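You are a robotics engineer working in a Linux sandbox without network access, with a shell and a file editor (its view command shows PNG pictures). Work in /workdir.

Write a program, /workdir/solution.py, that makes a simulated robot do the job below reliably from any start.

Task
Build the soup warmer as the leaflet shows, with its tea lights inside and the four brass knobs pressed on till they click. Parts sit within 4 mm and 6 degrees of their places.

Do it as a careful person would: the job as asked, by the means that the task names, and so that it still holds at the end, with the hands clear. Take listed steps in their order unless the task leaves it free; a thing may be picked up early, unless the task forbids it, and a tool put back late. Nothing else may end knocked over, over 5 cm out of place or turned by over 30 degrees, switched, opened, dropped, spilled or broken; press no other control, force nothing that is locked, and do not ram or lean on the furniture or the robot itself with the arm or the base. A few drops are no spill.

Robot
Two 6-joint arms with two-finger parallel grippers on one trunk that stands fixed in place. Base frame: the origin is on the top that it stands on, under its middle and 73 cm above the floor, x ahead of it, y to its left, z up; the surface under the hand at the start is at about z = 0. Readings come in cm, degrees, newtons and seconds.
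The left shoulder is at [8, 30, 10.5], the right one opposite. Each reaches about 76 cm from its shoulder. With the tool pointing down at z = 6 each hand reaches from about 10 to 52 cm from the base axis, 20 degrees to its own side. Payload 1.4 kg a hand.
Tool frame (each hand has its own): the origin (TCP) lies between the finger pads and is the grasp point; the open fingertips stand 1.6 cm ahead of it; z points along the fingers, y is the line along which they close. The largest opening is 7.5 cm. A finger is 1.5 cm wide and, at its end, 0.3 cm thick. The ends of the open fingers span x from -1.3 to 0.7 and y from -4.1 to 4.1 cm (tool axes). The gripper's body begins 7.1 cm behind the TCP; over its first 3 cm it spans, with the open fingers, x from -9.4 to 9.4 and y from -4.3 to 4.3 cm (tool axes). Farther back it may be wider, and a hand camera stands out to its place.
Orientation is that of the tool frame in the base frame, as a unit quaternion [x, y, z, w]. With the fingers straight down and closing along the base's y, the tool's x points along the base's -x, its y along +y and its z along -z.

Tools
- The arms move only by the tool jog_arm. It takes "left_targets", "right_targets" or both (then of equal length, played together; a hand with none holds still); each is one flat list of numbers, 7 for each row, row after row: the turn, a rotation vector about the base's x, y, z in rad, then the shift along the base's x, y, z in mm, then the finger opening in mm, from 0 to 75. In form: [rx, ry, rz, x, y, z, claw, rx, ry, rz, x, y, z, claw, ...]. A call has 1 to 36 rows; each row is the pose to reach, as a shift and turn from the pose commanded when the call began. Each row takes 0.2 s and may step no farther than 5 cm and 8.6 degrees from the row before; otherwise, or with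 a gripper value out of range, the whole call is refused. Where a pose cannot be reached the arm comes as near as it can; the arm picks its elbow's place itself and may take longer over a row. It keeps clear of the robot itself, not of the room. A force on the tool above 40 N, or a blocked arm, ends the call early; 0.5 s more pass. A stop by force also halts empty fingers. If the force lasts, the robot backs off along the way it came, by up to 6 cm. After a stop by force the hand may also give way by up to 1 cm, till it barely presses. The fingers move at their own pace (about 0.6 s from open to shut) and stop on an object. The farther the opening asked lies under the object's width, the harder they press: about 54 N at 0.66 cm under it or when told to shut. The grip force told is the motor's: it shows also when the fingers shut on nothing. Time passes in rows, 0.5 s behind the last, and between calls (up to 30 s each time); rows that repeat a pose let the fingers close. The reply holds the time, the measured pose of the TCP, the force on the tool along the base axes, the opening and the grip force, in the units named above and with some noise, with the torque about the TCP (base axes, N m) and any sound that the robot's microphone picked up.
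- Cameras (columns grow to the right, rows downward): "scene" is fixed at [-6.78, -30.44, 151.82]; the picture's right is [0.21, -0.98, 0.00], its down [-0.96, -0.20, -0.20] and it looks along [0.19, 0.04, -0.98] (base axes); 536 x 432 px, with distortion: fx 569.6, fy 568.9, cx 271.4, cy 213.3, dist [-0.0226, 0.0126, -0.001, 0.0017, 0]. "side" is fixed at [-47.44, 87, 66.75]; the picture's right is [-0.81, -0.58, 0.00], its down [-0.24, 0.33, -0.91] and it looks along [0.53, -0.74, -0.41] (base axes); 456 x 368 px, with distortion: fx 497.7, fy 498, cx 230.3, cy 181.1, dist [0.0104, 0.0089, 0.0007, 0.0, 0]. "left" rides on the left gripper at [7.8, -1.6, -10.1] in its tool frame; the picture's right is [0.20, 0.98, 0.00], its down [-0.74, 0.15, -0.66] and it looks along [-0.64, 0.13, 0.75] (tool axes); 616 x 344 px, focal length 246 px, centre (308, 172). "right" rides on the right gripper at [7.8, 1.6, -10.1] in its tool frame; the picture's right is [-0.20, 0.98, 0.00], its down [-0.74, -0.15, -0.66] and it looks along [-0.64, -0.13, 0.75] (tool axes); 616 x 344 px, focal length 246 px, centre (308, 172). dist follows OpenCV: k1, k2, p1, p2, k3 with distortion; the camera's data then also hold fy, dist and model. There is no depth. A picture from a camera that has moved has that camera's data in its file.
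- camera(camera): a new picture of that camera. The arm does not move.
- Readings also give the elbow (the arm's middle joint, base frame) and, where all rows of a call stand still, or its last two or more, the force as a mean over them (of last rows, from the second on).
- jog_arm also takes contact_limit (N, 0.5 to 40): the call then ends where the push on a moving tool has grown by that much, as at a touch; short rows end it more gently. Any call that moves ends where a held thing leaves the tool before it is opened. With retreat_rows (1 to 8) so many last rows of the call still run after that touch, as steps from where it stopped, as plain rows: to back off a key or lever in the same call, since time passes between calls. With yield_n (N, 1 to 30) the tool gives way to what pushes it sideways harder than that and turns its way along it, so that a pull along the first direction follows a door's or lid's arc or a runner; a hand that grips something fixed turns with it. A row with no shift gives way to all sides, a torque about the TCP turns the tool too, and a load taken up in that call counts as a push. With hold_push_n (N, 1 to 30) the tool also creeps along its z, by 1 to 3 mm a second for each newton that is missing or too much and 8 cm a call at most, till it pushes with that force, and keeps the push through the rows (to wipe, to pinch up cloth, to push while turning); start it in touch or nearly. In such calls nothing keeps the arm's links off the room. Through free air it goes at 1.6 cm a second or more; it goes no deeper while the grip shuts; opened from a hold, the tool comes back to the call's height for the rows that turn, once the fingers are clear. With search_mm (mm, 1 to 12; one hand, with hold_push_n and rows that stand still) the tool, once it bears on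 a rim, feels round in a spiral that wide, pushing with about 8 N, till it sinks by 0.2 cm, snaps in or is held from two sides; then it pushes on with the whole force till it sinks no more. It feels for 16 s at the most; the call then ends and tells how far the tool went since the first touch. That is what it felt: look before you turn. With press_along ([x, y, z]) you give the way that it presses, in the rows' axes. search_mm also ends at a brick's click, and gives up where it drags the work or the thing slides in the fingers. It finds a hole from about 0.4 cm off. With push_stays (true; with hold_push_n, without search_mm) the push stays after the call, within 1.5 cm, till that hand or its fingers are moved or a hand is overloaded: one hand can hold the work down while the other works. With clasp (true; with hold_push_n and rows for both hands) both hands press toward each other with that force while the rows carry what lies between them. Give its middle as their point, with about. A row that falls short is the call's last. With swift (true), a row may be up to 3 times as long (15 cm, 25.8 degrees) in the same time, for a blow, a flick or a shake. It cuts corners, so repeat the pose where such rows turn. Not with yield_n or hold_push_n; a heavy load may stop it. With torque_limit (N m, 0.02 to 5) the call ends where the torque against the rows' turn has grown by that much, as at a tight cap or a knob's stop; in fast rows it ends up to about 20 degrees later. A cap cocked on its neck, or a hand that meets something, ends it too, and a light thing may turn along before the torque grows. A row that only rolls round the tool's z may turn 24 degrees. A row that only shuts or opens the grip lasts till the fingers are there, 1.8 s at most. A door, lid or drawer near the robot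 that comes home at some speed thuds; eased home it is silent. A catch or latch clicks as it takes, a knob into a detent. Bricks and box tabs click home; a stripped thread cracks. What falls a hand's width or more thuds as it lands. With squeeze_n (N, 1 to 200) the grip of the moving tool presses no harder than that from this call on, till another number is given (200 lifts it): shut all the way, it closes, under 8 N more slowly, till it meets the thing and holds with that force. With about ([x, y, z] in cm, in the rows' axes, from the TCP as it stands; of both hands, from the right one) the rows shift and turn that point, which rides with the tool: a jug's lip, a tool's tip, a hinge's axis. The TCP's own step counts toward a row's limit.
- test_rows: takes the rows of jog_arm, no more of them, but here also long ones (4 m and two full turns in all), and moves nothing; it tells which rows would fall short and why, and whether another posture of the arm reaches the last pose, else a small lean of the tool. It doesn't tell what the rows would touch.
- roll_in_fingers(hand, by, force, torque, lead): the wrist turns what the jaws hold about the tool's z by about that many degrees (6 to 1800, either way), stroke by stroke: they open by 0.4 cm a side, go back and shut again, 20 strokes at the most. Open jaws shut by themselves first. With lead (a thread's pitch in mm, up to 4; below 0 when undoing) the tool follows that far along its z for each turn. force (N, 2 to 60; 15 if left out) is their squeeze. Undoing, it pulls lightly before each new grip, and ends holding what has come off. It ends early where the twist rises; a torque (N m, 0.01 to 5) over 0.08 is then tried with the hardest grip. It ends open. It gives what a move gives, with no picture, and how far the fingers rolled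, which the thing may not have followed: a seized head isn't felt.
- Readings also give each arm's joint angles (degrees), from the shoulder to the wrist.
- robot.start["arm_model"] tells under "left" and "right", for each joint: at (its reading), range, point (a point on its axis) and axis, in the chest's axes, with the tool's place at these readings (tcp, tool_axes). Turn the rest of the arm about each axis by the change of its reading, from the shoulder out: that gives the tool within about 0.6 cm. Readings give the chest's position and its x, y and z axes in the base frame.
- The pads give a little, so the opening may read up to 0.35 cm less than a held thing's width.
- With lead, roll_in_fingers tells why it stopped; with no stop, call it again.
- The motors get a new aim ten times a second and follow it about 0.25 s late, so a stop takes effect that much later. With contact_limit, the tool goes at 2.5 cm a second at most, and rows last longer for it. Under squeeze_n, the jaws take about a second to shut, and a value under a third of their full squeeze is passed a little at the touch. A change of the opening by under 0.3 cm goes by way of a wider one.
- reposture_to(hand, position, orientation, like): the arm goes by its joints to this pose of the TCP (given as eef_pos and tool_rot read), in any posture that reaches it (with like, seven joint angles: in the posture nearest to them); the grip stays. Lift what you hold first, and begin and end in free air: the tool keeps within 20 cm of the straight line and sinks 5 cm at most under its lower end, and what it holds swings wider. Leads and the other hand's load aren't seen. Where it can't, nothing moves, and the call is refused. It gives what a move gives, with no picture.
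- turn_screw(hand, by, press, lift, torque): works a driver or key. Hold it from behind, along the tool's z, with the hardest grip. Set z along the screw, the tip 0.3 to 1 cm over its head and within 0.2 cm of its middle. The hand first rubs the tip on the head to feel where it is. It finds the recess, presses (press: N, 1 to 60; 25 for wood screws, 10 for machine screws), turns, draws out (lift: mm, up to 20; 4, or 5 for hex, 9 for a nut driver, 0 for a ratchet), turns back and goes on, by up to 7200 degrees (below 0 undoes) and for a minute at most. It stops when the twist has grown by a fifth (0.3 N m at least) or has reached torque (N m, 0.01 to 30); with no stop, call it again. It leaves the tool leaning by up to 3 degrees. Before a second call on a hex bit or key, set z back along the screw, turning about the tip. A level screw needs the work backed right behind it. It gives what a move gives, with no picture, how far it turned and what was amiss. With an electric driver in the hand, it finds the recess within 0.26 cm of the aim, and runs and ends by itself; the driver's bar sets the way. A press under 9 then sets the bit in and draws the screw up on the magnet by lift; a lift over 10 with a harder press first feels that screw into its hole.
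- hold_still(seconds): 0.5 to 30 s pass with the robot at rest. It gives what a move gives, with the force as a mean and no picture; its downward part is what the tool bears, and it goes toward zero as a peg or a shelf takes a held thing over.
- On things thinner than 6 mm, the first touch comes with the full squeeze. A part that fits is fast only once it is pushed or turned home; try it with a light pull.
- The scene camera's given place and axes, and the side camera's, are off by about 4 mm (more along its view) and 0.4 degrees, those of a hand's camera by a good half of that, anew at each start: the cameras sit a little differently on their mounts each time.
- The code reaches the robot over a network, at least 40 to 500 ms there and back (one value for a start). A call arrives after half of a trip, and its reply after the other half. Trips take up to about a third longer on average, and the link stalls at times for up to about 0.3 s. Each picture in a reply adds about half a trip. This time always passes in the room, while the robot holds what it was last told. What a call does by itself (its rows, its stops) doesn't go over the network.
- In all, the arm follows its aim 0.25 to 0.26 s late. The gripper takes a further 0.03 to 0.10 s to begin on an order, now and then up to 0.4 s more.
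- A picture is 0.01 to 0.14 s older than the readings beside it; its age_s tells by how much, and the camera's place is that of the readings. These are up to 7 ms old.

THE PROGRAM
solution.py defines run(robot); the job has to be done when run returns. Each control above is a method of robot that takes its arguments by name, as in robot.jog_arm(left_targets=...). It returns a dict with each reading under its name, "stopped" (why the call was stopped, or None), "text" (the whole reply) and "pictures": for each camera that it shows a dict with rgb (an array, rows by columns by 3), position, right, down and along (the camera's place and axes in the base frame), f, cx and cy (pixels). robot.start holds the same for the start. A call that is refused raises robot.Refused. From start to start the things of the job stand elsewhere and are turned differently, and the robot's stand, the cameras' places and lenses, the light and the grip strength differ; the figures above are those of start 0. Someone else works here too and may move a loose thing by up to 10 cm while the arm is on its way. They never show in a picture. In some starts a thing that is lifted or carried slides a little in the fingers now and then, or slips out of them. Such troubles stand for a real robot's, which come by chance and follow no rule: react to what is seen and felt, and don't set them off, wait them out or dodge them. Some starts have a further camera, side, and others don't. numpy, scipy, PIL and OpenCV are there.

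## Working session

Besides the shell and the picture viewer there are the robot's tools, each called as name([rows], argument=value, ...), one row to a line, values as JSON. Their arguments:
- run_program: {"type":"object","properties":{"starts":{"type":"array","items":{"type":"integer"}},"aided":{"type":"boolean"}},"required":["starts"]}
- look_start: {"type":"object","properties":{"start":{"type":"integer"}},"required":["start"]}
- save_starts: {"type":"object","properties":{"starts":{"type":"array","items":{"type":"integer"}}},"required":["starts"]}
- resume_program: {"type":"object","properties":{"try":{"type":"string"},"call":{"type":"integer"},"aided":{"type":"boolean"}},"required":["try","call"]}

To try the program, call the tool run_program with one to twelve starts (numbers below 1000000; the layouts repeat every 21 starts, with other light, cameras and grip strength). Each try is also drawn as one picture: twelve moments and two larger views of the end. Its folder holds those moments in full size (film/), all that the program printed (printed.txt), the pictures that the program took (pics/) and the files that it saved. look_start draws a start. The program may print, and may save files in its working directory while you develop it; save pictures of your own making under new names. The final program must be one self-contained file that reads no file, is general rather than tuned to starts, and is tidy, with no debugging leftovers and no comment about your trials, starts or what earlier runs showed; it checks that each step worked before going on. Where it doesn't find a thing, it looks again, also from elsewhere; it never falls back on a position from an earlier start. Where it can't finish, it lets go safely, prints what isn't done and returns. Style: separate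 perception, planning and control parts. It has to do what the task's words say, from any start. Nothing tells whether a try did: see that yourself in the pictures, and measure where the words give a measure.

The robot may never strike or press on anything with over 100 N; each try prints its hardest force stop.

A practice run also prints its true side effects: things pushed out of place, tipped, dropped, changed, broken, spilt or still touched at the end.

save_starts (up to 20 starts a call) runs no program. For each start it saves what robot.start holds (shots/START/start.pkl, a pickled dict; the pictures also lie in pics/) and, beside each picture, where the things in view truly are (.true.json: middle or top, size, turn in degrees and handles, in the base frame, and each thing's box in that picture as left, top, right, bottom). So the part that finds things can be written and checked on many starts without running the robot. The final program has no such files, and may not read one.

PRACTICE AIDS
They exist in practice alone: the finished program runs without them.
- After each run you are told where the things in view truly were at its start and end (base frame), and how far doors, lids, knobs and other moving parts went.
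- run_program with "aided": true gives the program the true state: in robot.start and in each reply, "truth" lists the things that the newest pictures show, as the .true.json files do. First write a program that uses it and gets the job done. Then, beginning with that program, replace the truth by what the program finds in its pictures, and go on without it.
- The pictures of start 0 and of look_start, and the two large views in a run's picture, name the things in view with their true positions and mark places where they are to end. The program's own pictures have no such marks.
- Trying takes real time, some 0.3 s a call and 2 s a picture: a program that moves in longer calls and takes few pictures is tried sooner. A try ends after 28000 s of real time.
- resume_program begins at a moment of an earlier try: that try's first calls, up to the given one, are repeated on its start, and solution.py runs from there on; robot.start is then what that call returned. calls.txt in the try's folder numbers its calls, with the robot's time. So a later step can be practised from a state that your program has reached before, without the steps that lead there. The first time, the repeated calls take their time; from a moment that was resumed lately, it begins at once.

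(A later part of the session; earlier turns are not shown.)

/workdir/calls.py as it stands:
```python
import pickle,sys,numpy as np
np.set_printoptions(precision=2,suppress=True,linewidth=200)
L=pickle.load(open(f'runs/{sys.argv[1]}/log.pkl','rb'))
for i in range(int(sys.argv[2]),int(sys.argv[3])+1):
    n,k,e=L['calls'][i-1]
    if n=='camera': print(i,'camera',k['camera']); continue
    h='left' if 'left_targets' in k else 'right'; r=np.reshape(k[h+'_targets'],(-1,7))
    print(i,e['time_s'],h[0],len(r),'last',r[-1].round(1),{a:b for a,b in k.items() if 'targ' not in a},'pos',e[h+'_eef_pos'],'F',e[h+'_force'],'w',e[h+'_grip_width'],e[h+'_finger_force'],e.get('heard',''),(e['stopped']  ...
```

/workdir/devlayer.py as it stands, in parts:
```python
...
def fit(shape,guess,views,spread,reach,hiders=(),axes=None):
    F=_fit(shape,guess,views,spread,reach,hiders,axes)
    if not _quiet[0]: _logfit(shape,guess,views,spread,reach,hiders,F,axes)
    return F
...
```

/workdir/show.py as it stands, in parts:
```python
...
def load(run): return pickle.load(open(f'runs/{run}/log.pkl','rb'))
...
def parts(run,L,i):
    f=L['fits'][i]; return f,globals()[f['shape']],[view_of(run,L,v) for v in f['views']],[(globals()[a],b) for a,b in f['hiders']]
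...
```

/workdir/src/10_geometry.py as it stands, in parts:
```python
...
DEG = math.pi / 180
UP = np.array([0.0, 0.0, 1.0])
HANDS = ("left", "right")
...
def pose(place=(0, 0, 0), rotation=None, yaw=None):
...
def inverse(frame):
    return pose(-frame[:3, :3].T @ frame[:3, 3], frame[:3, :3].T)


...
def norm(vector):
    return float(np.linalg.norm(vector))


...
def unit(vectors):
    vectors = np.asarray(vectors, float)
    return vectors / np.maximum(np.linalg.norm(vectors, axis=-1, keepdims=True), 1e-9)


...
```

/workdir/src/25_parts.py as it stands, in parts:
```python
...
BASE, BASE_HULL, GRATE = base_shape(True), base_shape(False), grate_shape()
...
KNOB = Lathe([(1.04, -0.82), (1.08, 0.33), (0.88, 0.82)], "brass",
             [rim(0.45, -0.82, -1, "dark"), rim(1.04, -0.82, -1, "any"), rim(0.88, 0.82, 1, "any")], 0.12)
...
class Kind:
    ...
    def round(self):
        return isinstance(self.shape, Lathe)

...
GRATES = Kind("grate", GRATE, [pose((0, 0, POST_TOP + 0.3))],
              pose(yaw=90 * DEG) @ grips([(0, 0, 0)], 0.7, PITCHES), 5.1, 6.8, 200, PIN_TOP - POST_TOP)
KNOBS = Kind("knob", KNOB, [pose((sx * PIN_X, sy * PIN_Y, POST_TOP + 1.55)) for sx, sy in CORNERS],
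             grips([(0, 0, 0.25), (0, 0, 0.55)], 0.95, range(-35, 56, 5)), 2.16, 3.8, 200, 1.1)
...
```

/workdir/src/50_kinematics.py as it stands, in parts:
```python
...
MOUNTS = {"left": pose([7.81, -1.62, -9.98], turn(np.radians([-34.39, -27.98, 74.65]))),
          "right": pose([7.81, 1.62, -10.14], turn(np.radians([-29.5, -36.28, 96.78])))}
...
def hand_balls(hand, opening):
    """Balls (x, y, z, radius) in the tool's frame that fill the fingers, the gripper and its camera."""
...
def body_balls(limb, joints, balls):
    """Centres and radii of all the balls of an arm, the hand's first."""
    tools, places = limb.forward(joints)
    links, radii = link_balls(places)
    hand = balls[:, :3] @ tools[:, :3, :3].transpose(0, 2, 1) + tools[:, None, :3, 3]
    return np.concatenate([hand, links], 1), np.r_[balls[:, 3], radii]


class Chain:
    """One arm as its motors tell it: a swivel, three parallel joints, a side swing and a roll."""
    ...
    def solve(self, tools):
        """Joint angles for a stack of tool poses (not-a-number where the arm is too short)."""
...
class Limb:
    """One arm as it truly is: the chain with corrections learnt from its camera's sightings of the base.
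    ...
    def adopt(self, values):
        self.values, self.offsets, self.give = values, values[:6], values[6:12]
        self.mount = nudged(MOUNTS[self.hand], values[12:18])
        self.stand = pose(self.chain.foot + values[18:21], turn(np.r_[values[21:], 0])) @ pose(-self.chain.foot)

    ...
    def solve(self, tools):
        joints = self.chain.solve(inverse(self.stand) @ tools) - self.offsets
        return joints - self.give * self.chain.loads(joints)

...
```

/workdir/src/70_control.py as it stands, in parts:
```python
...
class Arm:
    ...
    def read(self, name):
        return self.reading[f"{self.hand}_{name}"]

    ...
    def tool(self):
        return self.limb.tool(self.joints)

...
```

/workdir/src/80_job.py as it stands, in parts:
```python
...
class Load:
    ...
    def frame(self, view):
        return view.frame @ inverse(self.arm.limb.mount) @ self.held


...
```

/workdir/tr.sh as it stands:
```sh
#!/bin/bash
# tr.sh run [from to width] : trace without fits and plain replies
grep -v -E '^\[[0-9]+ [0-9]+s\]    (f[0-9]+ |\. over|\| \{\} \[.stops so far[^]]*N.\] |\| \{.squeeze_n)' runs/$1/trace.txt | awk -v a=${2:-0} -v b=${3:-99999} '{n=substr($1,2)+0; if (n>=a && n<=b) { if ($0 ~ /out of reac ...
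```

View /workdir/v/a.png

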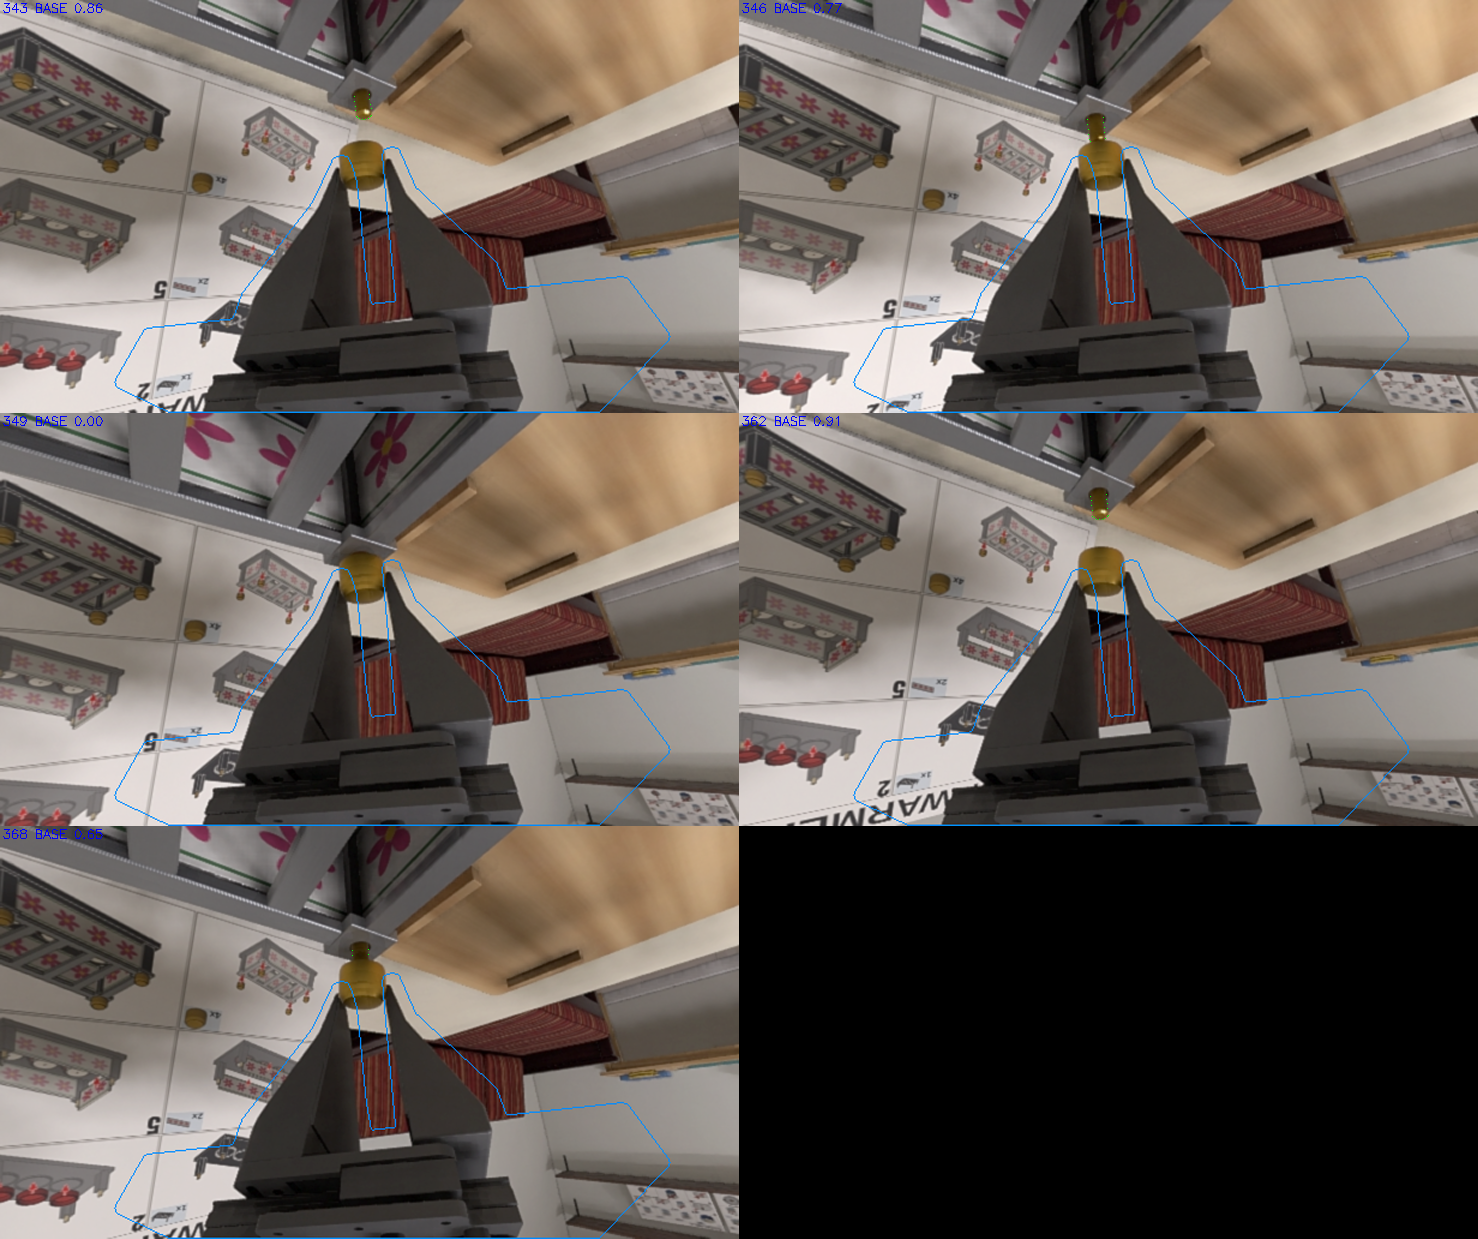

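```bash
cd /workdir; export OMP_NUM_THREADS=1; cat > t_knob.py <<'EOF'
exec(open('show.py').read())
run=sys.argv[1]; L=load(run); a,b=int(sys.argv[2]),int(sys.argv[3])
fs={}
for i,f in enumerate(L['fits']): fs.setdefault(f['n'],[]).append((i,f))
for n in range(a,b):
    if n in fs and [f['shape'] for _,f in fs[n]][:3]==['KNOB','KNOB','BASE']:
        T=L['calls'][n-1][2]['truth']; k1,k2,B=[f['F'] for _,f in fs[n][:3]]; K=(k2 if k2[1]>k1[1]+.1 else k1)[0]
        tb=[t for c in L['calls'][:n] for t in c[2].get('truth',[]) if t['name']=='warmer base'][-1]; tb=pose((*tb['centre'][:2],0),yaw=tb['yaw']*DEG)
        tk=min([t for t in T if t['name']=='brass corner knob'],key=lambda t:norm(np.array(t['centre'])-K[:3,3]))
        e=min([K[:3,3]-(B[0]@s)[:3,3] for s in KNOBS.seats],key=norm); t=min([tk['centre']-(tb@s)[:3,3] for s in KNOBS.seats],key=norm)
        v=fs[n][0][1]['views'][0][1]; tool=v@inverse(MOUNTS[fs[n][0][1]['views'][0][0][1]])
        print(n,'f',fs[n][0][0],'est',(e*10).round(1),'true',(t*10).round(0),'T',tk['tilt'],'ray',unit(K[:3,3]-v[:3,3]).round(2),'held',(inverse(tool)@K)[:3,3].round(2),'n',B[2])
EOF
python3 t_knob.py 015_start4 690 770; python3 t_knob.py 015_start4 590 613;  python3 t_knob.py 015_start2 646 735
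```

```text
698 f 355 est [-1.5 -3.4 31. ] true [-1. -3. 32.] T 1 ray [ 0.67  0.52 -0.53] held [0.25 0.01 1.05] n 16
702 f 358 est [ 0.2  0.7 13.9] true [ 1.  1. 15.] T 0 ray [ 0.68  0.52 -0.52] held [0.26 0.02 1.04] n 6
706 f 361 est [ 0.5  0.9 10.4] true [ 1.  2. 12.] T 1 ray [ 0.69  0.52 -0.51] held [0.26 0.03 1.03] n 4
708 f 364 est [ 0.4  0.8 10.7] true [ 2.  2. 12.] T 0 ray [ 0.68  0.51 -0.53] held [0.26 0.02 1.03] n 4
712 f 367 est [ 0.7  0.4 13.7] true [ 2.  1. 13.] T 0 ray [ 0.68  0.52 -0.52] held [0.27 0.03 1.02] n 7
715 f 370 est [ 1.2  0.5 11. ] true [ 3.  2. 12.] T 2 ray [ 0.69  0.52 -0.5 ] held [0.27 0.03 1.02] n 6
717 f 373 est [ 0.5 -0.1 11.1] true [ 3.  1. 12.] T 1 ray [ 0.67  0.51 -0.53] held [0.27 0.03 1.01] n 4
721 f 376 est [ 2.  -0.3 15.4] true [ 4.  1. 15.] T 0 ray [ 0.68  0.51 -0.52] held [0.28 0.03 1.01] n 8
727 f 379 est [ 1.4  0.7 10.4] true [ 4.  2. 12.] T 1 ray [ 0.69  0.52 -0.5 ] held [0.27 0.03 1.01] n 6
729 f 382 est [ 1.2  0.6 11. ] true [ 4.  3. 12.] T 0 ray [ 0.68  0.51 -0.53] held [0.28 0.03 1.01] n 6
734 f 385 est [-0.6 -0.8 17. ] true [ 2.  1. 17.] T 0 ray [ 0.68  0.52 -0.52] held [0.27 0.03 1.01] n 8
738 f 388 est [-0.4 -1.3 14.2] true [ 3.  1. 15.] T 0 ray [ 0.68  0.52 -0.52] held [0.28 0.03 1.01] n 6
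745 f 391 est [ 0.7 -2.  10.5] true [ 4.  1. 12.] T 1 ray [ 0.69  0.52 -0.5 ] held [0.27 0.03 1.02] n 4
747 f 394 est [ 1.2 -1.4 11.1] true [ 5.  1. 12.] T 0 ray [ 0.68  0.51 -0.53] held [0.27 0.03 1.02] n 5
749 f 397 est [ 2.1 -0.6 13.3] true [ 6.  3. 13.] T 0 ray [ 0.68  0.52 -0.52] held [0.27 0.03 1.02] n 7
756 f 400 est [ 0.4  0.4 10.4] true [ 5.  4. 12.] T 1 ray [ 0.68  0.52 -0.51] held [0.26 0.03 1.03] n 4
758 f 403 est [ 1.2  1.5 10.9] true [ 6.  5. 12.] T 0 ray [ 0.68  0.52 -0.52] held [0.27 0.02 1.02] n 6
762 f 406 est [-0.3 -0.3 13.4] true [ 4.  3. 13.] T 0 ray [ 0.68  0.51 -0.52] held [0.27 0.03 1.02] n 6
766 f 409 est [-0.8 -0.8 10.6] true [ 4.  2. 12.] T 1 ray [ 0.69  0.52 -0.51] held [0.26 0.02 1.03] n 4
768 f 412 est [-0.1  0.3 10.9] true [ 4.  4. 12.] T 0 ray [ 0.68  0.51 -0.52] held [0.26 0.02 1.03] n 4
598 f 308 est [-5.5  0.  32.2] true [-6.  0. 34.] T 1 ray [ 0.62  0.05 -0.78] held [0.2  0.02 1.15] n 171
603 f 311 est [ 1.5 -0.8 15.2] true [ 2. -1. 16.] T 0 ray [ 0.63  0.04 -0.77] held [0.21 0.03 1.12] n 151
609 f 314 est [ 0.  -0.4  4.6] true [0. 0. 5.] T 0 ray [ 0.63  0.04 -0.78] held [0.23 0.03 1.07] n 123
611 f 317 est [-0.2 -0.  -0.1] true [0. 0. 1.] T 0 ray [ 0.63  0.05 -0.78] held [0.23 0.03 1.06] n 119
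650 f 341 est [ 1.5 -2.9 31. ] true [ 2. -4. 32.] T 0 ray [ 0.7   0.56 -0.44] held [ 0.38 -0.26  1.43] n 16
655 f 344 est [-0.3  0.8 17.2] true [ 0.  0. 18.] T 0 ray [ 0.7   0.57 -0.44] held [ 0.37 -0.26  1.45] n 11
661 f 347 est [-0.  -0.7  3.5] true [ 0. -1.  3.] T 0 ray [ 0.7   0.56 -0.45] held [ 0.39 -0.26  1.42] n 0
694 f 360 est [ 2.3 -1.1 32.9] true [ 3. -2. 34.] T 4 ray [ 0.71  0.56 -0.44] held [ 0.64 -0.23  1.61] n 16
697 f 363 est [ 0.2  0.1 14.7] true [ 2.  0. 15.] T 4 ray [ 0.71  0.56 -0.43] held [ 0.64 -0.23  1.62] n 8
704 f 366 est [ 0.4 -0.1  9.3] true [ 2. -1. 11.] T 3 ray [ 0.71  0.56 -0.42] held [ 0.64 -0.23  1.62] n 4
706 f 369 est [-0.4  0.6  5.6] true [ 1. -1.  7.] T 3 ray [ 0.71  0.55 -0.44] held [ 0.64 -0.24  1.61] n 2
711 f 372 est [ 0.5 -0.1 15.2] true [ 2.  0. 15.] T 2 ray [ 0.72  0.55 -0.42] held [ 0.65 -0.23  1.61] n 8
718 f 375 est [ 1.3  1.4 10.7] true [ 3.  1. 12.] T 2 ray [ 0.73  0.55 -0.41] held [ 0.65 -0.23  1.61] n 6
720 f 378 est [-1.  -0.5  7.8] true [ 1. -1.  8.] T 2 ray [ 0.72  0.54 -0.44] held [ 0.66 -0.23  1.59] n 2
724 f 381 est [ 1.4  0.8 16.6] true [ 3.  1. 17.] T 1 ray [ 0.73  0.55 -0.42] held [ 0.65 -0.23  1.6 ] n 12
731 f 384 est [ 0.6  2.6 11.2] true [ 2.  2. 12.] T 1 ray [ 0.73  0.55 -0.41] held [ 0.65 -0.23  1.61] n 7
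733 f 387 est [ 0.2  2.1 11. ] true [ 2.  2. 12.] T 1 ray [ 0.73  0.54 -0.42] held [ 0.65 -0.23  1.61] n 6
```

```bash
cd /workdir; export OMP_NUM_THREADS=1; cat > t_tool.py <<'EOF'
exec(open('show.py').read())
def limbs_at(L,n):
    st=[s for s in L['states'] if s[0]<=n][-1]; chest=np.array(L['start']['chest position']); out={}
    for h in HANDS: out[h]=Limb(h,Chain(L['start']['arm_model'][h],chest)); out[h].adopt(st[3][h])
    return out
def joints_at(L,n,h,limb):
    e=[c[2] for c in L['calls'][:n] if h+'_eef_pos' in c[2]][-1]
    return limb.chain.solve(pose(e[h+'_eef_pos'],Rotation.from_quat(e[h+'_tool_rot']).as_matrix()))[0],e[h+'_grip_width']
if __name__=='__main__' and sys.argv[0].endswith('t_tool.py'):
    L=load(sys.argv[1]); h=sys.argv[2]
    for n in map(int,sys.argv[3:]):
        l=limbs_at(L,n)[h]; q,w=joints_at(L,n,h,l); T=l.tool(q); c,r=body_balls(l,q[None],hand_balls(h,w)); i=(c[0,:,2]-r).argmin()
        print(n,(q/DEG).round(0),'tcp',T[:3,3].round(2),'z',T[:3,2].round(2),'x',T[:3,0].round(2),'lowest',i,(c[0,i]-UP*r[i]).round(2))
EOF
python3 t_tool.py 015_start4 right 659 660 661 664 878 884; python3 - <<'EOF'
import pickle
L=pickle.load(open('/workdir/runs/015_start4/log.pkl','rb'))
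for n in (659,661,662,664,665):
    print([ (t['centre'],t['tilt']) for t in L['calls'][n-1][2].get('truth',[]) if 'knob' in t['name'] and t['centre'][0]<20])
EOF
grep -E 'cal (left|right)' runs/015_start4/trace.txt
```

```text
659 [-100.   25.  108.   71.   62.   44.] tcp [ 14.51 -53.46   5.39] z [ 0.55  0.32 -0.77] x [0.66 0.39 0.64] lowest 1 [ 16.1  -54.92   3.94]
660 [-100.   25.  108.   70.   61.   44.] tcp [ 14.51 -53.56   4.94] z [ 0.56  0.32 -0.76] x [0.66 0.38 0.65] lowest 0 [ 14.04 -51.46   3.49]
661 [-101.   28.  110.   64.   61.   44.] tcp [ 14.39 -53.58   2.24] z [ 0.56  0.31 -0.77] x [0.66 0.38 0.64] lowest 0 [ 13.92 -51.48   0.78]
664 [-100.   29.  110.   65.   61.   43.] tcp [ 14.51 -53.54   2.25] z [ 0.56  0.32 -0.76] x [0.66 0.38 0.65] lowest 1 [ 16.08 -54.99   0.8 ]
878 [-104.   17.  118.   62.   57.   56.] tcp [ 14.4  -53.41   5.3 ] z [ 0.62  0.17 -0.77] x [0.74 0.19 0.64] lowest 1 [ 15.51 -55.21   3.84]
884 [-104.   21.  121.   55.   57.   55.] tcp [ 14.52 -53.44   2.26] z [ 0.62  0.16 -0.76] x [0.74 0.2  0.64] lowest 0 [ 14.61 -51.32   0.8 ]
[([15.3, -53.5, 0.9], 180)]
[([15.3, -53.5, 0.9], 180)]
[([15.3, -53.5, 0.9], 180)]
[([15.3, -53.5, 0.9], 180)]
[([15.3, -53.5, 0.9], 180)]
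[54 111s]    cal left 6 rms 0.54 [ 0.29 -0.35 -0.07 -3.37  1.21 -0.94] [-0.02  0.23 -0.02] [-1.49  0.35  0.02]
[54 111s]    cal right 6 rms 0.88 [-0.17 -0.09  0.79  4.21 -0.52 -1.08] [ 0.12 -0.06 -0.  ] [ 2.1   0.44 -0.15]
```

```bash
cd /workdir; export OMP_NUM_THREADS=1; cat tab.py | head -30; python3 - <<'EOF'
exec(open('tab.py').read().split("if __name__")[0]) if False else None
import json,glob
for s in range(40):
    T={}
    for f in glob.glob(f'shots/{s}/pics/*.true.json'):
        d=json.load(open(f)); d=d if isinstance(d,list) else d.get('things',d)
        for t in d: T[(t['name'],tuple(t['centre']))]=t
    print(s,len(T),[(n.split()[-1],c,t['tilt']) for (n,c),t in T.items() if t['tilt']>12])
EOF
```

```text
import json,glob,pickle,sys
def truth(s):
    out=[]
    for f in glob.glob(f'shots/{s}/pics/*.true.json'):
        for t in json.load(open(f))['things']:
            if not any(t['name']==o['name'] and t['centre']==o['centre'] for o in out): out.append(t)
    return out
if __name__=='__main__':
  for s in range(int(sys.argv[1]),int(sys.argv[2])):
    T=truth(s); d=pickle.load(open(f'shots/{s}/start.pkl','rb'))
    print('---',s,list(d['pictures']), d['chest position'])
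    for n in ['warmer base','warmer grate','long flower tile','short flower tile','candle cup','tea light','brass corner knob']:
        print('  ',n[:12].ljust(12),' '.join(f"({t['centre'][0]:.0f},{t['centre'][1]:.0f},{t['centre'][2]}"+(f" y{t['yaw']:.0f}" if 'warmer' in n or 'tile' in n or t['tilt'] else '')+(f" T{t['tilt']}" if t['tilt'] else '')+")" for t in T if t['name']==n))
0 16 [('knob', (20.6, -69.2, 1.1), 90)]
1 16 [('knob', (44.1, 6.5, 0.9), 180), ('knob', (32.2, -25.5, 1.3), 33)]
2 16 [('knob', (20.1, -45.7, 1.3), 31)]
3 16 []
4 16 [('light', (35.0, 36.1, 1.3), 17), ('light', (30.8, 5.0, 1.3), 17), ('knob', (15.1, -53.4, 0.9), 180), ('knob', (32.3, -55.5, 1.3), 33), ('knob', (42.0, -25.5, 1.3), 32)]
5 16 []
6 16 [('light', (24.6, 5.3, 1.5), 24)]
7 16 [('light', (22.9, 30.5, 1.4), 21), ('knob', (34.2, -26.5, 1.1), 90)]
8 16 [('knob', (43.1, -34.4, 1.3), 32), ('knob', (20.0, -52.9, 0.9), 180), ('knob', (8.8, -43.3, 1.1), 87)]
9 16 [('light', (17.6, 34.0, 1.4), 18), ('light', (17.2, 17.3, 1.3), 15), ('knob', (23.6, -13.0, 0.9), 180)]
10 16 []
11 16 [('cup', (19.6, 44.8, 1.4), 14), ('light', (18.1, 20.0, 1.6), 30)]
12 16 []
13 16 [('light', (21.6, 25.0, 1.6), 28), ('knob', (32.2, -65.6, 1.3), 29)]
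14 16 [('cup', (27.3, 64.8, 1.7), 24), ('knob', (29.6, -24.9, 1.1), 88)]
15 16 [('knob', (17.9, -19.1, 1.3), 34), ('knob', (45.2, -5.4, 1.3), 29)]
16 16 [('light', (31.7, 66.1, 1.3), 17)]
17 16 [('knob', (38.5, -22.6, 0.9), 180)]
18 16 []
19 16 []
20 16 [('knob', (15.7, -32.6, 1.1), 90)]
21 16 [('knob', (20.6, -69.2, 1.1), 90)]
22 16 [('knob', (44.1, 6.5, 0.9), 180), ('knob', (32.2, -25.5, 1.3), 33)]
23 16 [('knob', (20.1, -45.7, 1.3), 31)]
24 16 []
25 16 [('light', (35.0, 36.1, 1.3), 17), ('light', (30.8, 5.0, 1.3), 17), ('knob', (15.1, -53.4, 0.9), 180), ('knob', (32.3, -55.5, 1.3), 33), ('knob', (42.0, -25.5, 1.3), 32)]
26 16 []
27 16 [('light', (24.6, 5.3, 1.5), 24)]
28 16 [('light', (22.9, 30.5, 1.4), 21), ('knob', (34.2, -26.5, 1.1), 90)]
29 16 [('knob', (43.1, -34.4, 1.3), 32), ('knob', (20.0, -52.9, 0.9), 180), ('knob', (8.8, -43.3, 1.1), 87)]
30 16 [('light', (17.6, 34.0, 1.4), 18), ('light', (17.2, 17.3, 1.3), 15), ('knob', (23.6, -13.0, 0.9), 180)]
31 16 []
32 16 [('cup', (19.6, 44.8, 1.4), 14), ('light', (18.1, 20.0, 1.6), 30)]
33 16 []
34 16 [('light', (21.6, 25.0, 1.6), 28), ('knob', (32.2, -65.6, 1.3), 29)]
35 16 [('cup', (27.3, 64.8, 1.7), 24), ('knob', (29.6, -24.9, 1.1), 88)]
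36 16 [('knob', (17.9, -19.1, 1.3), 34), ('knob', (45.2, -5.4, 1.3), 29)]
37 16 [('light', (31.7, 66.1, 1.3), 17)]
38 16 [('knob', (38.5, -22.6, 0.9), 180)]
39 16 []
```

```bash
cd /workdir; export OMP_NUM_THREADS=1; cat > t_knob2.py <<'EOF'
exec(open('show.py').read())
E={k:[] for k in ('old','grate','both')}
for run in sys.argv[1:]:
  L=load(run); fs={}; last=-9; prior=None
  for i,f in enumerate(L['fits']): fs.setdefault(f['n'],[]).append((i,f))
  for n in fs:
    if [f['shape'] for _,f in fs[n]][:3]==['KNOB','KNOB','BASE']:
        T=L['calls'][n-1][2]['truth']; k1,k2,B=[f['F'] for _,f in fs[n][:3]]; K=(k2 if k2[1]>k1[1]+.1 else k1)[0]
        f,S,V,H=parts(run,L,fs[n][2][0])
        if prior is None: prior=f['guess']
        if n-last>20: cnt=0
        last=n; cnt+=1
        if cnt>4: continue
        tb=[t for c in L['calls'][:n] for t in c[2].get('truth',[]) if t['name']=='warmer base'][-1]; tb=pose((*tb['centre'][:2],0),yaw=tb['yaw']*DEG)
        tk=min([t for t in T if t['name']=='brass corner knob'],key=lambda t:norm(np.array(t['centre'])-K[:3,3]))
        if tk['tilt']>20: continue
        off=lambda B:min([K[:3,3]-(B@s)[:3,3] for s in KNOBS.seats],key=norm); t=min([tk['centre']-(tb@s)[:3,3] for s in KNOBS.seats],key=norm)-(0,0,.05)
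        G=fit(GRATE,prior@GRATES.seats[0],V,(.3,.3,.25,.3,.3,.6),8,[h for h in H if h[0] is KNOB]+[(BASE,prior)])
        Bg=G.frame@inverse(GRATES.seats[0]); B2=fit(BASE,Bg,V,(.07,.07,.03,.05,.05,.2),5,H)
        for k,b in (('old',B[0]),('grate',Bg),('both',B2.frame)): E[k].append(off(b)-t)
        print(run[9:],n,'true',(t*10).round(0),*[(E[k][-1]*10).round(1) for k in E],f'G {G.support:.2f} n{G.count} B {B2.support:.2f} n{B2.count}')
for k in E: print(k,np.mean(E[k],0)*10,np.sqrt(np.mean(np.square(E[k]),0))*10)
EOF
python3 t_knob2.py 015_start0 015_start2 015_start4
```

```text
0 494 true [-2. -1. 32.] [-0.8 -0.8  0.1] [-0.2 -1.   0.1] [-0.9 -0.8  0. ] G 0.76 n542 B 0.89 n142
0 496 true [ 1.  1. 15.] [-1.3 -0.9  0.5] [-0.9 -1.   0.6] [-1.5 -0.8  0.4] G 0.71 n504 B 0.92 n121
0 501 true [0. 1. 4.] [-0.9 -0.8  0.9] [ 0.1 -0.7  0.5] [-0.7 -0.8  0.5] G 0.71 n463 B 0.91 n123
0 503 true [ 0. -0.  0.] [-0.7 -0.4  0.5] [ 0.3 -0.1  0.2] [-0.4 -0.2  0.2] G 0.73 n455 B 0.90 n128
0 527 true [ 1. -3. 33.] [-0.3  0.6  1. ] [-0.6  0.3  2.2] [-0.6  0.9  2.1] G 0.71 n335 B 0.85 n57
0 530 true [-0.  0. 15.] [0.4 0.5 0.7] [-0.   0.1  1.8] [0.2 0.8 1.8] G 0.71 n331 B 0.87 n51
0 534 true [1. 0. 5.] [-0.3  0.7  0.5] [-0.6  0.2  1.4] [-0.5  0.9  1.3] G 0.58 n324 B 0.87 n51
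0 536 true [-0.  0.  0.] [ 0.4  0.2 -0.4] [ 0.1 -0.2  0.2] [0.1 0.4 0.1] G 0.60 n317 B 0.86 n51
0 585 true [ 1. -1. 33.] [-0.3  0.9 -0.6] [ 0.2  0.2 -0.2] [-0.5  0.6 -0.3] G 0.78 n364 B 0.75 n63
0 590 true [ 2. -1. 15.] [-0.9  0.2 -0.4] [-0.1 -0.4  0.4] [-1.  -0.2  0.3] G 0.81 n336 B 0.79 n53
0 596 true [ 1. -0.  6.] [-0.8 -0.1 -0.3] [ 0.6 -0.5  0.1] [-0.5 -0.3  0. ] G 0.75 n309 B 0.87 n40
0 598 true [ 1. -0.  1.] [-1.2  0.5 -0.6] [-0.1  0.1 -0.2] [-1.   0.3 -0.2] G 0.75 n294 B 0.86 n41
0 625 true [ 2. -2. 31.] [0.7 0.5 2.8] [ 1.6 -0.5  4.8] [1.  0.4 4.9] G 0.76 n517 B 0.84 n95
0 627 true [-0.  0. 13.] [0.7 0.9 2.8] [1.5 0.1 4.2] [0.8 1.2 4.2] G 0.77 n500 B 0.88 n91
0 634 true [ 1. -1.  2.] [0.2 0.1 2.7] [ 1.  -0.3  3.6] [0.5 0.4 3.6] G 0.81 n471 B 0.91 n74
0 637 true [ 1. -1.  0.] [-0.   0.7  1.8] [0.7 0.1 2.8] [0.3 1.  2.8] G 0.80 n460 B 0.89 n74
2 525 true [-0.  3. 33.] [-0.7 -1.   1.3] [-0.2  0.4  0.8] [-0.6 -1.   0.8] G 0.88 n370 B 0.85 n200
2 528 true [ 2. -0. 12.] [-0.3 -2.1  0.7] [-0.4 -0.2  1.2] [-0.5 -1.8  1.2] G 0.81 n321 B 0.88 n178
2 530 true [ 2.  1. 16.] [-0.6 -1.8  0.6] [-0.5  0.   0.7] [-0.9 -1.5  0.6] G 0.81 n342 B 0.87 n179
2 534 true [-0.  1.  4.] [-0.6 -2.1  0.7] [-1.3 -0.1  0.8] [-1.  -1.7  0.8] G 0.83 n269 B 0.88 n167
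2 564 true [ 0. -2. 34.] [ 0.5 -1.3 -2.8] [ 1.   0.  -3.3] [ 0.3 -1.1 -3.3] G 0.81 n345 B 0.96 n182
2 566 true [-2.  2. 16.] [-2.4  0.7  2.8] [-2.2  1.8  2.3] [-2.5  0.8  2.3] G 0.71 n295 B 0.98 n161
2 568 true [ 2. -2. 12.] [-3.9  2.3  5.8] [-3.2  3.5  5.8] [-3.8  2.2  5.9] G 0.69 n305 B 0.97 n161
2 571 true [ 3. -2. 11.] [-1.  -0.3  0.3] [-0.3  0.9  0.3] [-1.1 -0.4  0.4] G 0.77 n296 B 0.98 n159
2 605 true [ 1. -1. 33.] [-0.3  1.1  0.5] [-0.3  1.7  0.9] [-0.7  1.2  0.8] G 0.81 n335 B 0.80 n52
2 609 true [ 1.  1. 14.] [-0.2  0.2  0. ] [0.1 0.9 0.4] [-0.4  0.3  0.3] G 0.82 n317 B 0.93 n44
2 616 true [-0. -1.  4.] [ 1.4  0.8 -1.1] [0.8 1.2 0.4] [0.4 0.7 0.4] G 0.78 n290 B 0.92 n37
2 618 true [-0. -1.  0.] [ 0.5  1.  -0.9] [0.  1.6 0.2] [-0.1  1.   0.2] G 0.77 n288 B 0.95 n30
2 650 true [ 2. -4. 31.] [-0.8  0.8  0. ] [-1.4  0.3  1.7] [-1.8 -0.1  1.6] G 0.71 n121 B 0.61 n14
2 655 true [ 0.  0. 17.] [-0.6  0.5  0.2] [-1.1  0.3  0.5] [-1.1  0.2  0.5] G 0.65 n151 B 0.74 n9
2 661 true [ 0. -1.  3.] [-0.3  0.   0.5] [-1.   0.6  0.9] [-1.   0.6  0.9] G 0.70 n166 B 0.00 n0
2 694 true [ 3. -2. 33.] [-1.   0.7 -0.1] [-1.2  0.6  1.1] [-1.6  0.2  0.9] G 0.77 n102 B 0.74 n14
2 697 true [ 2.  0. 14.] [-2.1 -0.1  0.7] [-1.8  0.3  0.9] [-1.7  0.2  0.9] G 0.69 n144 B 0.76 n6
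2 704 true [ 2. -1. 10.] [-1.9  0.7 -0.7] [-1.3  1.1  0.9] [-1.2  0.9  0.9] G 0.74 n147 B 0.79 n4
2 706 true [ 1. -1.  6.] [-1.7  1.4 -0.4] [-0.4  1.   0.5] [-0.4  1.   0.5] G 0.73 n156 B 0.00 n0
2 821 true [ 6.  0. 30.] [-2.3 -0.6  1.1] [-1.7 -0.1  1.8] [-2.  -0.5  1.7] G 0.70 n108 B 0.60 n14
2 825 true [ 2.  1. 14.] [-2.5 -1.2  0.9] [-1.   0.1  0.5] [-1.   0.1  0.5] G 0.72 n151 B 0.89 n8
2 829 true [ 4.  3. 11.] [-3.4 -1.   0.2] [-1.4  0.4  0.9] [-1.3  0.3  0.9] G 0.71 n148 B 0.77 n6
2 831 true [ 1.  0. 11.] [-2.7 -0.5 -0.4] [-0.8  0.8  0.7] [-0.7  0.7  0.7] G 0.73 n155 B 0.69 n4
2 1057 true [ 3. -1. 32.] [-1.6 -0.2  0.5] [-1.5 -0.1  1.4] [-2.  -0.5  1.2] G 0.76 n116 B 0.69 n14
2 1062 true [ 1.  1. 14.] [-2.4 -0.3 -0.2] [-1.6  0.3 -0.1] [-1.7  0.3 -0.1] G 0.60 n155 B 0.61 n8
2 1069 true [1. 0. 1.] [-1.5 -0.8  0.7] [-1.4  0.1  0.7] [-1.4  0.1  0.7] G 0.68 n154 B 0.00 n0
2 1197 true [ 4.  2. 31.] [-2.  -0.2  0.2] [-2.2 -0.1  1.5] [-2.5 -0.7  1.3] G 0.77 n100 B 0.69 n14
2 1202 true [ 2.  2. 18.] [-2.5  0.3  1.4] [-1.5  1.1  1.7] [-2.   0.7  1.5] G 0.62 n133 B 0.76 n14
2 1209 true [ 2.  1. 11.] [-2.  -0.3  0. ] [-0.9  0.7  0.9] [-0.9  0.6  0.9] G 0.72 n146 B 0.85 n6
2 1211 true [ 2.  0. 11.] [-2.7 -0.   0. ] [-1.5  0.8  0.7] [-1.5  0.7  0.7] G 0.64 n150 B 0.85 n4
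4 598 true [-6.  0. 33.] [ 0.5  0.  -0.8] [ 1.2  0.8 -0.3] [ 0.4  0.1 -0.4] G 0.84 n541 B 0.89 n170
4 603 true [ 2. -1. 15.] [-0.5  0.2  0.2] [-4.9  0.6  1.8] [-2.4  0.7  1.8] G 0.67 n490 B 0.80 n151
4 609 true [0. 0. 4.] [ 0.  -0.4  0.6] [-3.9  0.5  0.3] [-5.4 -0.2  0.3] G 0.69 n413 B 0.80 n118
4 611 true [0. 0. 0.] [-0.2 -0.  -0.1] [-4.4  0.8 -0.3] [-5.9  0.  -0.3] G 0.68 n393 B 0.82 n117
4 639 true [-2. -1. 31.] [ 0.5 -0.9  0.5] [ 1.6 -0.2  2.4] [ 1.4 -1.1  2.3] G 0.61 n140 B 0.87 n64
4 642 true [ 0.  3. 15.] [ 0.5 -1.4  0.7] [ 1.5 -0.1  1.6] [ 1.2 -1.2  1.6] G 0.73 n141 B 0.85 n69
4 649 true [1. 0. 3.] [-0.3 -1.4  0.5] [ 0.5 -0.   1.4] [ 0.2 -1.3  1.3] G 0.73 n120 B 0.85 n67
4 651 true [0. 0. 0.] [ 0.1 -1.1 -0.1] [1.1 0.1 1.1] [ 0.6 -1.1  1. ] G 0.73 n119 B 0.81 n69
4 698 true [-1. -3. 31.] [-0.5 -0.4  0. ] [0.5 0.6 0.3] [ 0.1 -0.   0.1] G 0.76 n135 B 0.70 n16
4 702 true [ 1.  1. 14.] [-0.8 -0.3 -0.1] [ 0.8  1.1 -0.4] [ 1.   0.9 -0.4] G 0.69 n151 B 0.59 n8
4 706 true [ 1.  2. 11.] [-0.5 -1.1 -0.6] [-5.5 -0.5  1.9] [-5.5 -0.5  1.9] G 0.63 n159 B 0.00 n3
4 708 true [ 2.  2. 11.] [-1.6 -1.2 -0.3] [-3.6  0.6 -1.1] [-3.5  0.5 -1.1] G 0.51 n158 B 0.00 n4
4 858 true [ 9.  3. 31.] [-0.2 -0.6  0.9] [-0.3 -0.4  2. ] [-0.3 -1.1  1.8] G 0.69 n343 B 0.72 n59
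4 861 true [-1.  1. 15.] [-0.4 -0.9  0.5] [-0.1 -0.5  1.3] [-0.3 -1.1  1.2] G 0.68 n356 B 0.88 n52
4 867 true [0. 0. 5.] [-0.3 -1.5  1.5] [ 0.2 -0.6  1.6] [-0.1 -1.4  1.6] G 0.64 n346 B 0.89 n49
4 870 true [0. 0. 0.] [-0.3 -1.   0.5] [-0.2 -0.2  1.1] [ 0.  -0.9  1.1] G 0.68 n325 B 0.86 n49
4 1377 true [ 2.  2. 33.] [-0.9  0.2  1.7] [-3.4  0.5  2.2] [-2.6  0.3  2.3] G 0.47 n132 B 0.38 n14
4 1380 true [ 0.  0. 12.] [-0.6 -0.3  1.3] [-0.3 -0.1  2.2] [-0.3 -0.1  2.2] G 0.78 n150 B 1.00 n2
4 1385 true [ 2.  1. 11.] [-0.2 -0.9  0.1] [ 2.1  0.7 -1. ] [ 2.1  0.8 -1. ] G 0.71 n140 B 0.52 n5
4 1387 true [ 3.  1. 11.] [-1.  -0.8  0.4] [-0.5 -0.2  1.6] [-0.4 -0.3  1.6] G 0.81 n144 B 0.70 n4
4 1540 true [ 3.  4. 32.] [-2.2 -1.   2.1] [-0.6  0.6  1.9] [-0.9  0.4  1.8] G 0.81 n128 B 0.63 n14
4 1543 true [ 4.  2. 12.] [-2.6 -1.5  1.1] [-0.4  0.3  1.2] [-0.2  0.1  1.2] G 0.79 n148 B 0.70 n8
4 1547 true [ 3.  2. 11.] [-2.2 -2.3 -0.3] [ 4.7 -0.1 -4.4] [ 4.   0.7 -4.4] G 0.53 n145 B 0.46 n7
4 1549 true [ 3.  2. 11.] [-2.1 -2.2  0.1] [ 0.5 -0.   1.3] [ 0.6 -0.1  1.3] G 0.76 n149 B 0.60 n4
old [-0.9 -0.3  0.5] [1.4  0.97 1.24]
grate [-0.56  0.29  1.  ] [1.74 0.76 1.76]
both [-0.82  0.02  0.96] [1.78 0.82 1.74]
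```

```bash
cd /workdir; sed -i "s/if n=='camera': print(i,'camera',k\['camera'\]); continue/if n!='jog_arm': print(i,n); continue/" calls.py; ./tr.sh 015_start0 0 700 130 | grep -v -E 'evidence|confirm|\. in' | head -120
```

```text
[0] survey
[9] base [33.93 -22.1 -0. ] 116.6 truth [34.6, -21.0, 4.8] y117.0 T0 [-35, -75] grate[38.2 9.3 2.4]T0 long tile[43.5 -51.3 3.7]T0 
[9] calibrate
[53] base [33.9 -21.81 0. ] 116.5 truth [34.6, -21.0, 4.8] y117.0 T0 [-35, -75] grate[38.2 9.3 2.4]T0 long tile[43.5 -51.3 3.7]T0 
[53] cal left 6 rms 0.59 [0.47 -0.56 0.4 1.66 0.66 -1.41] [-0.38 0.06 0.47] [0.54 -0.77 -0.21]
[53] cal right 6 rms 0.78 [-0.15 -0.41 1.2 0.3 -0.72 2.43] [-0.08 0.13 0.25] [-0.05 -1.04 -0.02]
[53] examine cup[11.7 -4.1 0.8]T0 right
[60] -> truth [12.4, -2.8, 0.9] y93.0 T0 cup[11.6 -3.7 0.9]T0r-0.01 cup[2.7 10.3 0.8]T0 cup[12.3 3.7 0.8]T0
[60] pick right cup[11.6 -3.7 0.9]T0r c1.4 ->0 [33.9 -21.8 2.6]T0 pitch0
[69] seat 0
[84] -> truth [34.6, -20.9, 2.7] y46.0 T0 SEATED
[84] examine cup[12.3 3.7 0.8]T0 right
[91] -> truth [13.0, 4.9, 0.9] y152.0 T0 cup[12.2 4.1 0.9]T0r-0.18 cup[2.4 10. 0.8]T0
[91] pick right cup[12.2 4.1 0.9]T0r c1.5 ->1 [36.4 -27.2 2.6]T0 pitch5
[103] seat 1
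[117] -> truth [37.4, -26.3, 2.7] y57.0 T0 SEATED
[117] examine cup[2.4 10. 0.8]T0 right
[125] -> truth [3.2, 11.3, 0.9] y-143.0 T0 cup[2.4 10.5 0.9]T0r-0.06
[125] pick right cup[2.4 10.5 0.9]T0r c2.0 ->2 [31.1 -16.4 2.6]T0 pitch15
[134] seat 2
[149] -> truth [31.9, -15.5, 2.7] y81.0 T0 SEATED
[149] examine tl[27.6 4.9 1.6]T0 right
[157] -> truth [28.0, 6.2, 1.8] y-43.0 T0 tl[27.2 5.4 1.7]T0r+0.06 tl[25.5 22.6 1.6]T0 tl[16.8 -27.8 0.8]T0
[157] pick right tl[27.2 5.4 1.7]T0r c2.2 ->0 [33.8 -21.9 3. ]T0 pitch5
[166] examine tl[27.2 5.4 1.7]T0r right
[173] -> truth [28.0, 6.2, 1.8] y-43.0 T0 tl[27.2 5.4 1.7]T3r+0.07 tl[25.5 22.6 1.6]T0 tl[16.8 -27.8 0.8]T0
[173] pick right tl[27.2 5.4 1.7]T3r c2.3 ->0 [33.8 -21.9 3. ]T0 pitch2
[182] seat 0
[199] -> truth [34.5, -21.0, 3.1] y-32.0 T0 SEATED
[199] examine tl[16.8 -27.8 0.8]T0 right
[205] -> truth [17.6, -26.6, 0.9] y-106.0 T0 tl[16.8 -27.4 0.6]T11r+0.00 tl[25.5 22.6 1.6]T0
[205] examine tl[25.5 22.6 1.6]T0 left
[213] -> truth [25.6, 24.0, 1.8] y24.0 T0 tl[16.8 -27.4 0.6]T11r+0.00 tl[25. 23.2 1.7]T0l+0.09
[213] pick left tl[25. 23.2 1.7]T0l c2.9 ->2 [31. -16.4 3. ]T0 pitch20
[225] seat 2
[246] -> truth [31.9, -15.6, 3.1] y-54.0 T0 SEATED
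[246] pick right tl[16.8 -27.4 0.6]T11r c3.2 ->1 [36.7 -27.3 3. ]T0 pitch9
[260] seat 1
[277] -> truth [37.4, -26.5, 3.1] y-8.0 T0 SEATED
[277] examine long tile[38.1 -51.4 3.7]T0 right
[284] -> truth [38.8, -50.5, 3.7] y-90.0 T0 long tile[43.5 -51.3 3.7]T0 long tile[38. -51.3 3.7]T1r+0.07
[284] pick right long tile[38. -51.3 3.7]T1r c3.7 ->1 [28.8 -24.4 4.6]T0 pitch1
[293] seat 1
[314] -> truth [29.7, -23.5, 4.6] y-63.0 T0 SEATED
[314] examine long tile[43.5 -51.3 3.7]T0 right
[320] -> truth [44.2, -50.5, 3.7] y-90.0 T0 long tile[43.3 -51.3 3.7]T1r+0.08
[320] pick right long tile[43.3 -51.3 3.7]T1r c4.0 ->0 [38.8 -19.3 4.6]T0 pitch5
[331] seat 0
[358] -> truth [39.5, -18.5, 4.6] y-63.0 T0 SEATED
[358] examine short tile[32.4 -58.2 3.7]T0 right
[364] -> truth [33.1, -57.3, 3.7] y-90.0 T0 short tile[32.3 -44.6 3.7]T0 short tile[32.3 -58.1 3.7]T0r-0.06
[364] pick right short tile[32.3 -58.1 3.7]T0r c2.3 ->1 [29.4 -12.8 4.6]T0 pitch10
[374] seat 1
[394] -> truth [30.1, -12.1, 4.6] y27.0 T0 SEATED
[394] examine short tile[32.3 -44.6 3.7]T0 right
[400] -> truth [33.2, -43.7, 3.7] y-90.0 T0 short tile[32.4 -44.5 3.7]T0r+0.04
[400] pick right short tile[32.4 -44.5 3.7]T0r c2.4 ->0 [38.4 -30.7 4.6]T0 pitch10
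[410] seat 0
[432] -> truth [39.1, -30.0, 4.6] y27.0 T0 SEATED
[432] examine grate[38.2 9.3 2.4]T0 right
[439] -> truth [39.0, 10.5, 2.4] y-90.0 T0 grate[38.2 9.8 2.4]T0r-0.12
[439] pick right grate[38.2 9.8 2.4]T0r c0.5 ->0 [33.9 -21.8 8.1]T0 pitch25
[449] seat 0
[468] -> truth [34.6, -21.0, 8.1] y-63.0 T0 SEATED
[468] examine knob[19.8 -70.1 0.8]T0 right
[475] -> truth [20.6, -69.2, 1.1] y-4.0 T90 knob[19.6 -69.9 1.1]T87r+0.19 knob[9. -41.9 0.8]T0 knob[28.5 -62.6 1.7]T0 knob[48. -47
[475] examine knob[28.5 -62.6 1.7]T0 right
[481] -> truth [29.6, -62.7, 1.8] y15.0 T0 knob[19.6 -69.9 1.1]T87r+0.19 knob[28.8 -63.3 1.7]T0r+0.14 knob[9. -41.9 0.8]T0 knob[48
[481] pick right knob[28.8 -63.3 1.7]T0r c1.2 ->3 [24.4 -15.3 9.4]T0 pitch5
[490] seat 3
[502] | {} ['heard: snap'] [-0.2, -0.7, -1.0] 2.04 53.9
[506] -> truth [25.2, -14.6, 9.4] y117.0 T0 SEATED
[506] examine knob[48. -47. 0.8]T0 right
[514] -> truth [49.8, -46.5, 0.9] y95.0 T0 knob[19.6 -69.9 1.1]T87r+0.19 knob[48.9 -47.3 0.8]T0r+0.04 knob[9. -41.9 0.8]T0
[514] pick right knob[48.9 -47.3 0.8]T0r c1.3 ->1 [33.4 -33.2 9.4]T0 pitch10
[524] seat 1
[535] | {} ['heard: snap'] [1.7, 0.9, -1.6] 2.08 54.1
[539] -> truth [34.2, -32.4, 9.4] y107.0 T0 SEATED
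[539] pick right knob[19.6 -69.9 1.1]T87r c4.2 ->None [18. -6. 1.]T0 pitch47
[550] set_down
[551] ? (row 18: the arm can't take that pose from this posture; short by 4.0 
 REACH 555 the arm would meet the robot's body; short by 0.4 cm and 0.0 degrees
[562] examine knob[18. -6. 1.]T0r right
[569] -> truth [18.7, -5.1, 0.9] y-151.0 T0 knob[18. -6. 0.8]T0r+0.01 knob[9. -41.9 0.8]T0
[569] pick right knob[18. -6. 0.8]T0r c1.2 ->2 [34.3 -10.4 9.4]T0 pitch10
[580] seat 2
[599] | {'hold_push_n': 22, 'press_along': [0, 0, -1]} ['heard: snap'] [-0.8, -0.4, 18.3] 2.07 53.9
[600] | {} ['stopped in row 1 (right hand): the force on the tool passed its limit at 40 N (the readings are from after the stop);
[602] -> truth [35.1, -9.6, 9.4] y176.0 T0 SEATED
[602] examine knob[9. -41.9 0.8]T0 right
 REACH 605 the arm would meet the robot's body; short by 0.4 cm and 2.0 degrees
[607] ? (row 18: the arm would meet the robot's body; short by 0.4 cm and 3.0 
[607] TROUBLE the right arm cannot get to a place
[610] -> truth [10.0, -41.6, 0.9] y-99.0 T0 knob[9.3 -42. 0.8]T0r+0.53
[610] pick right knob[9.3 -42. 0.8]T0r c3.8 ->0 [43.2 -28.2 9.4]T0 pitch35
[621] seat 0
[635] | {} ['heard: snap'] [0.6, -1.6, 4.5] 2.06 53.9
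[640] -> truth [44.1, -27.5, 9.4] y-148.0 T0 SEATED
```

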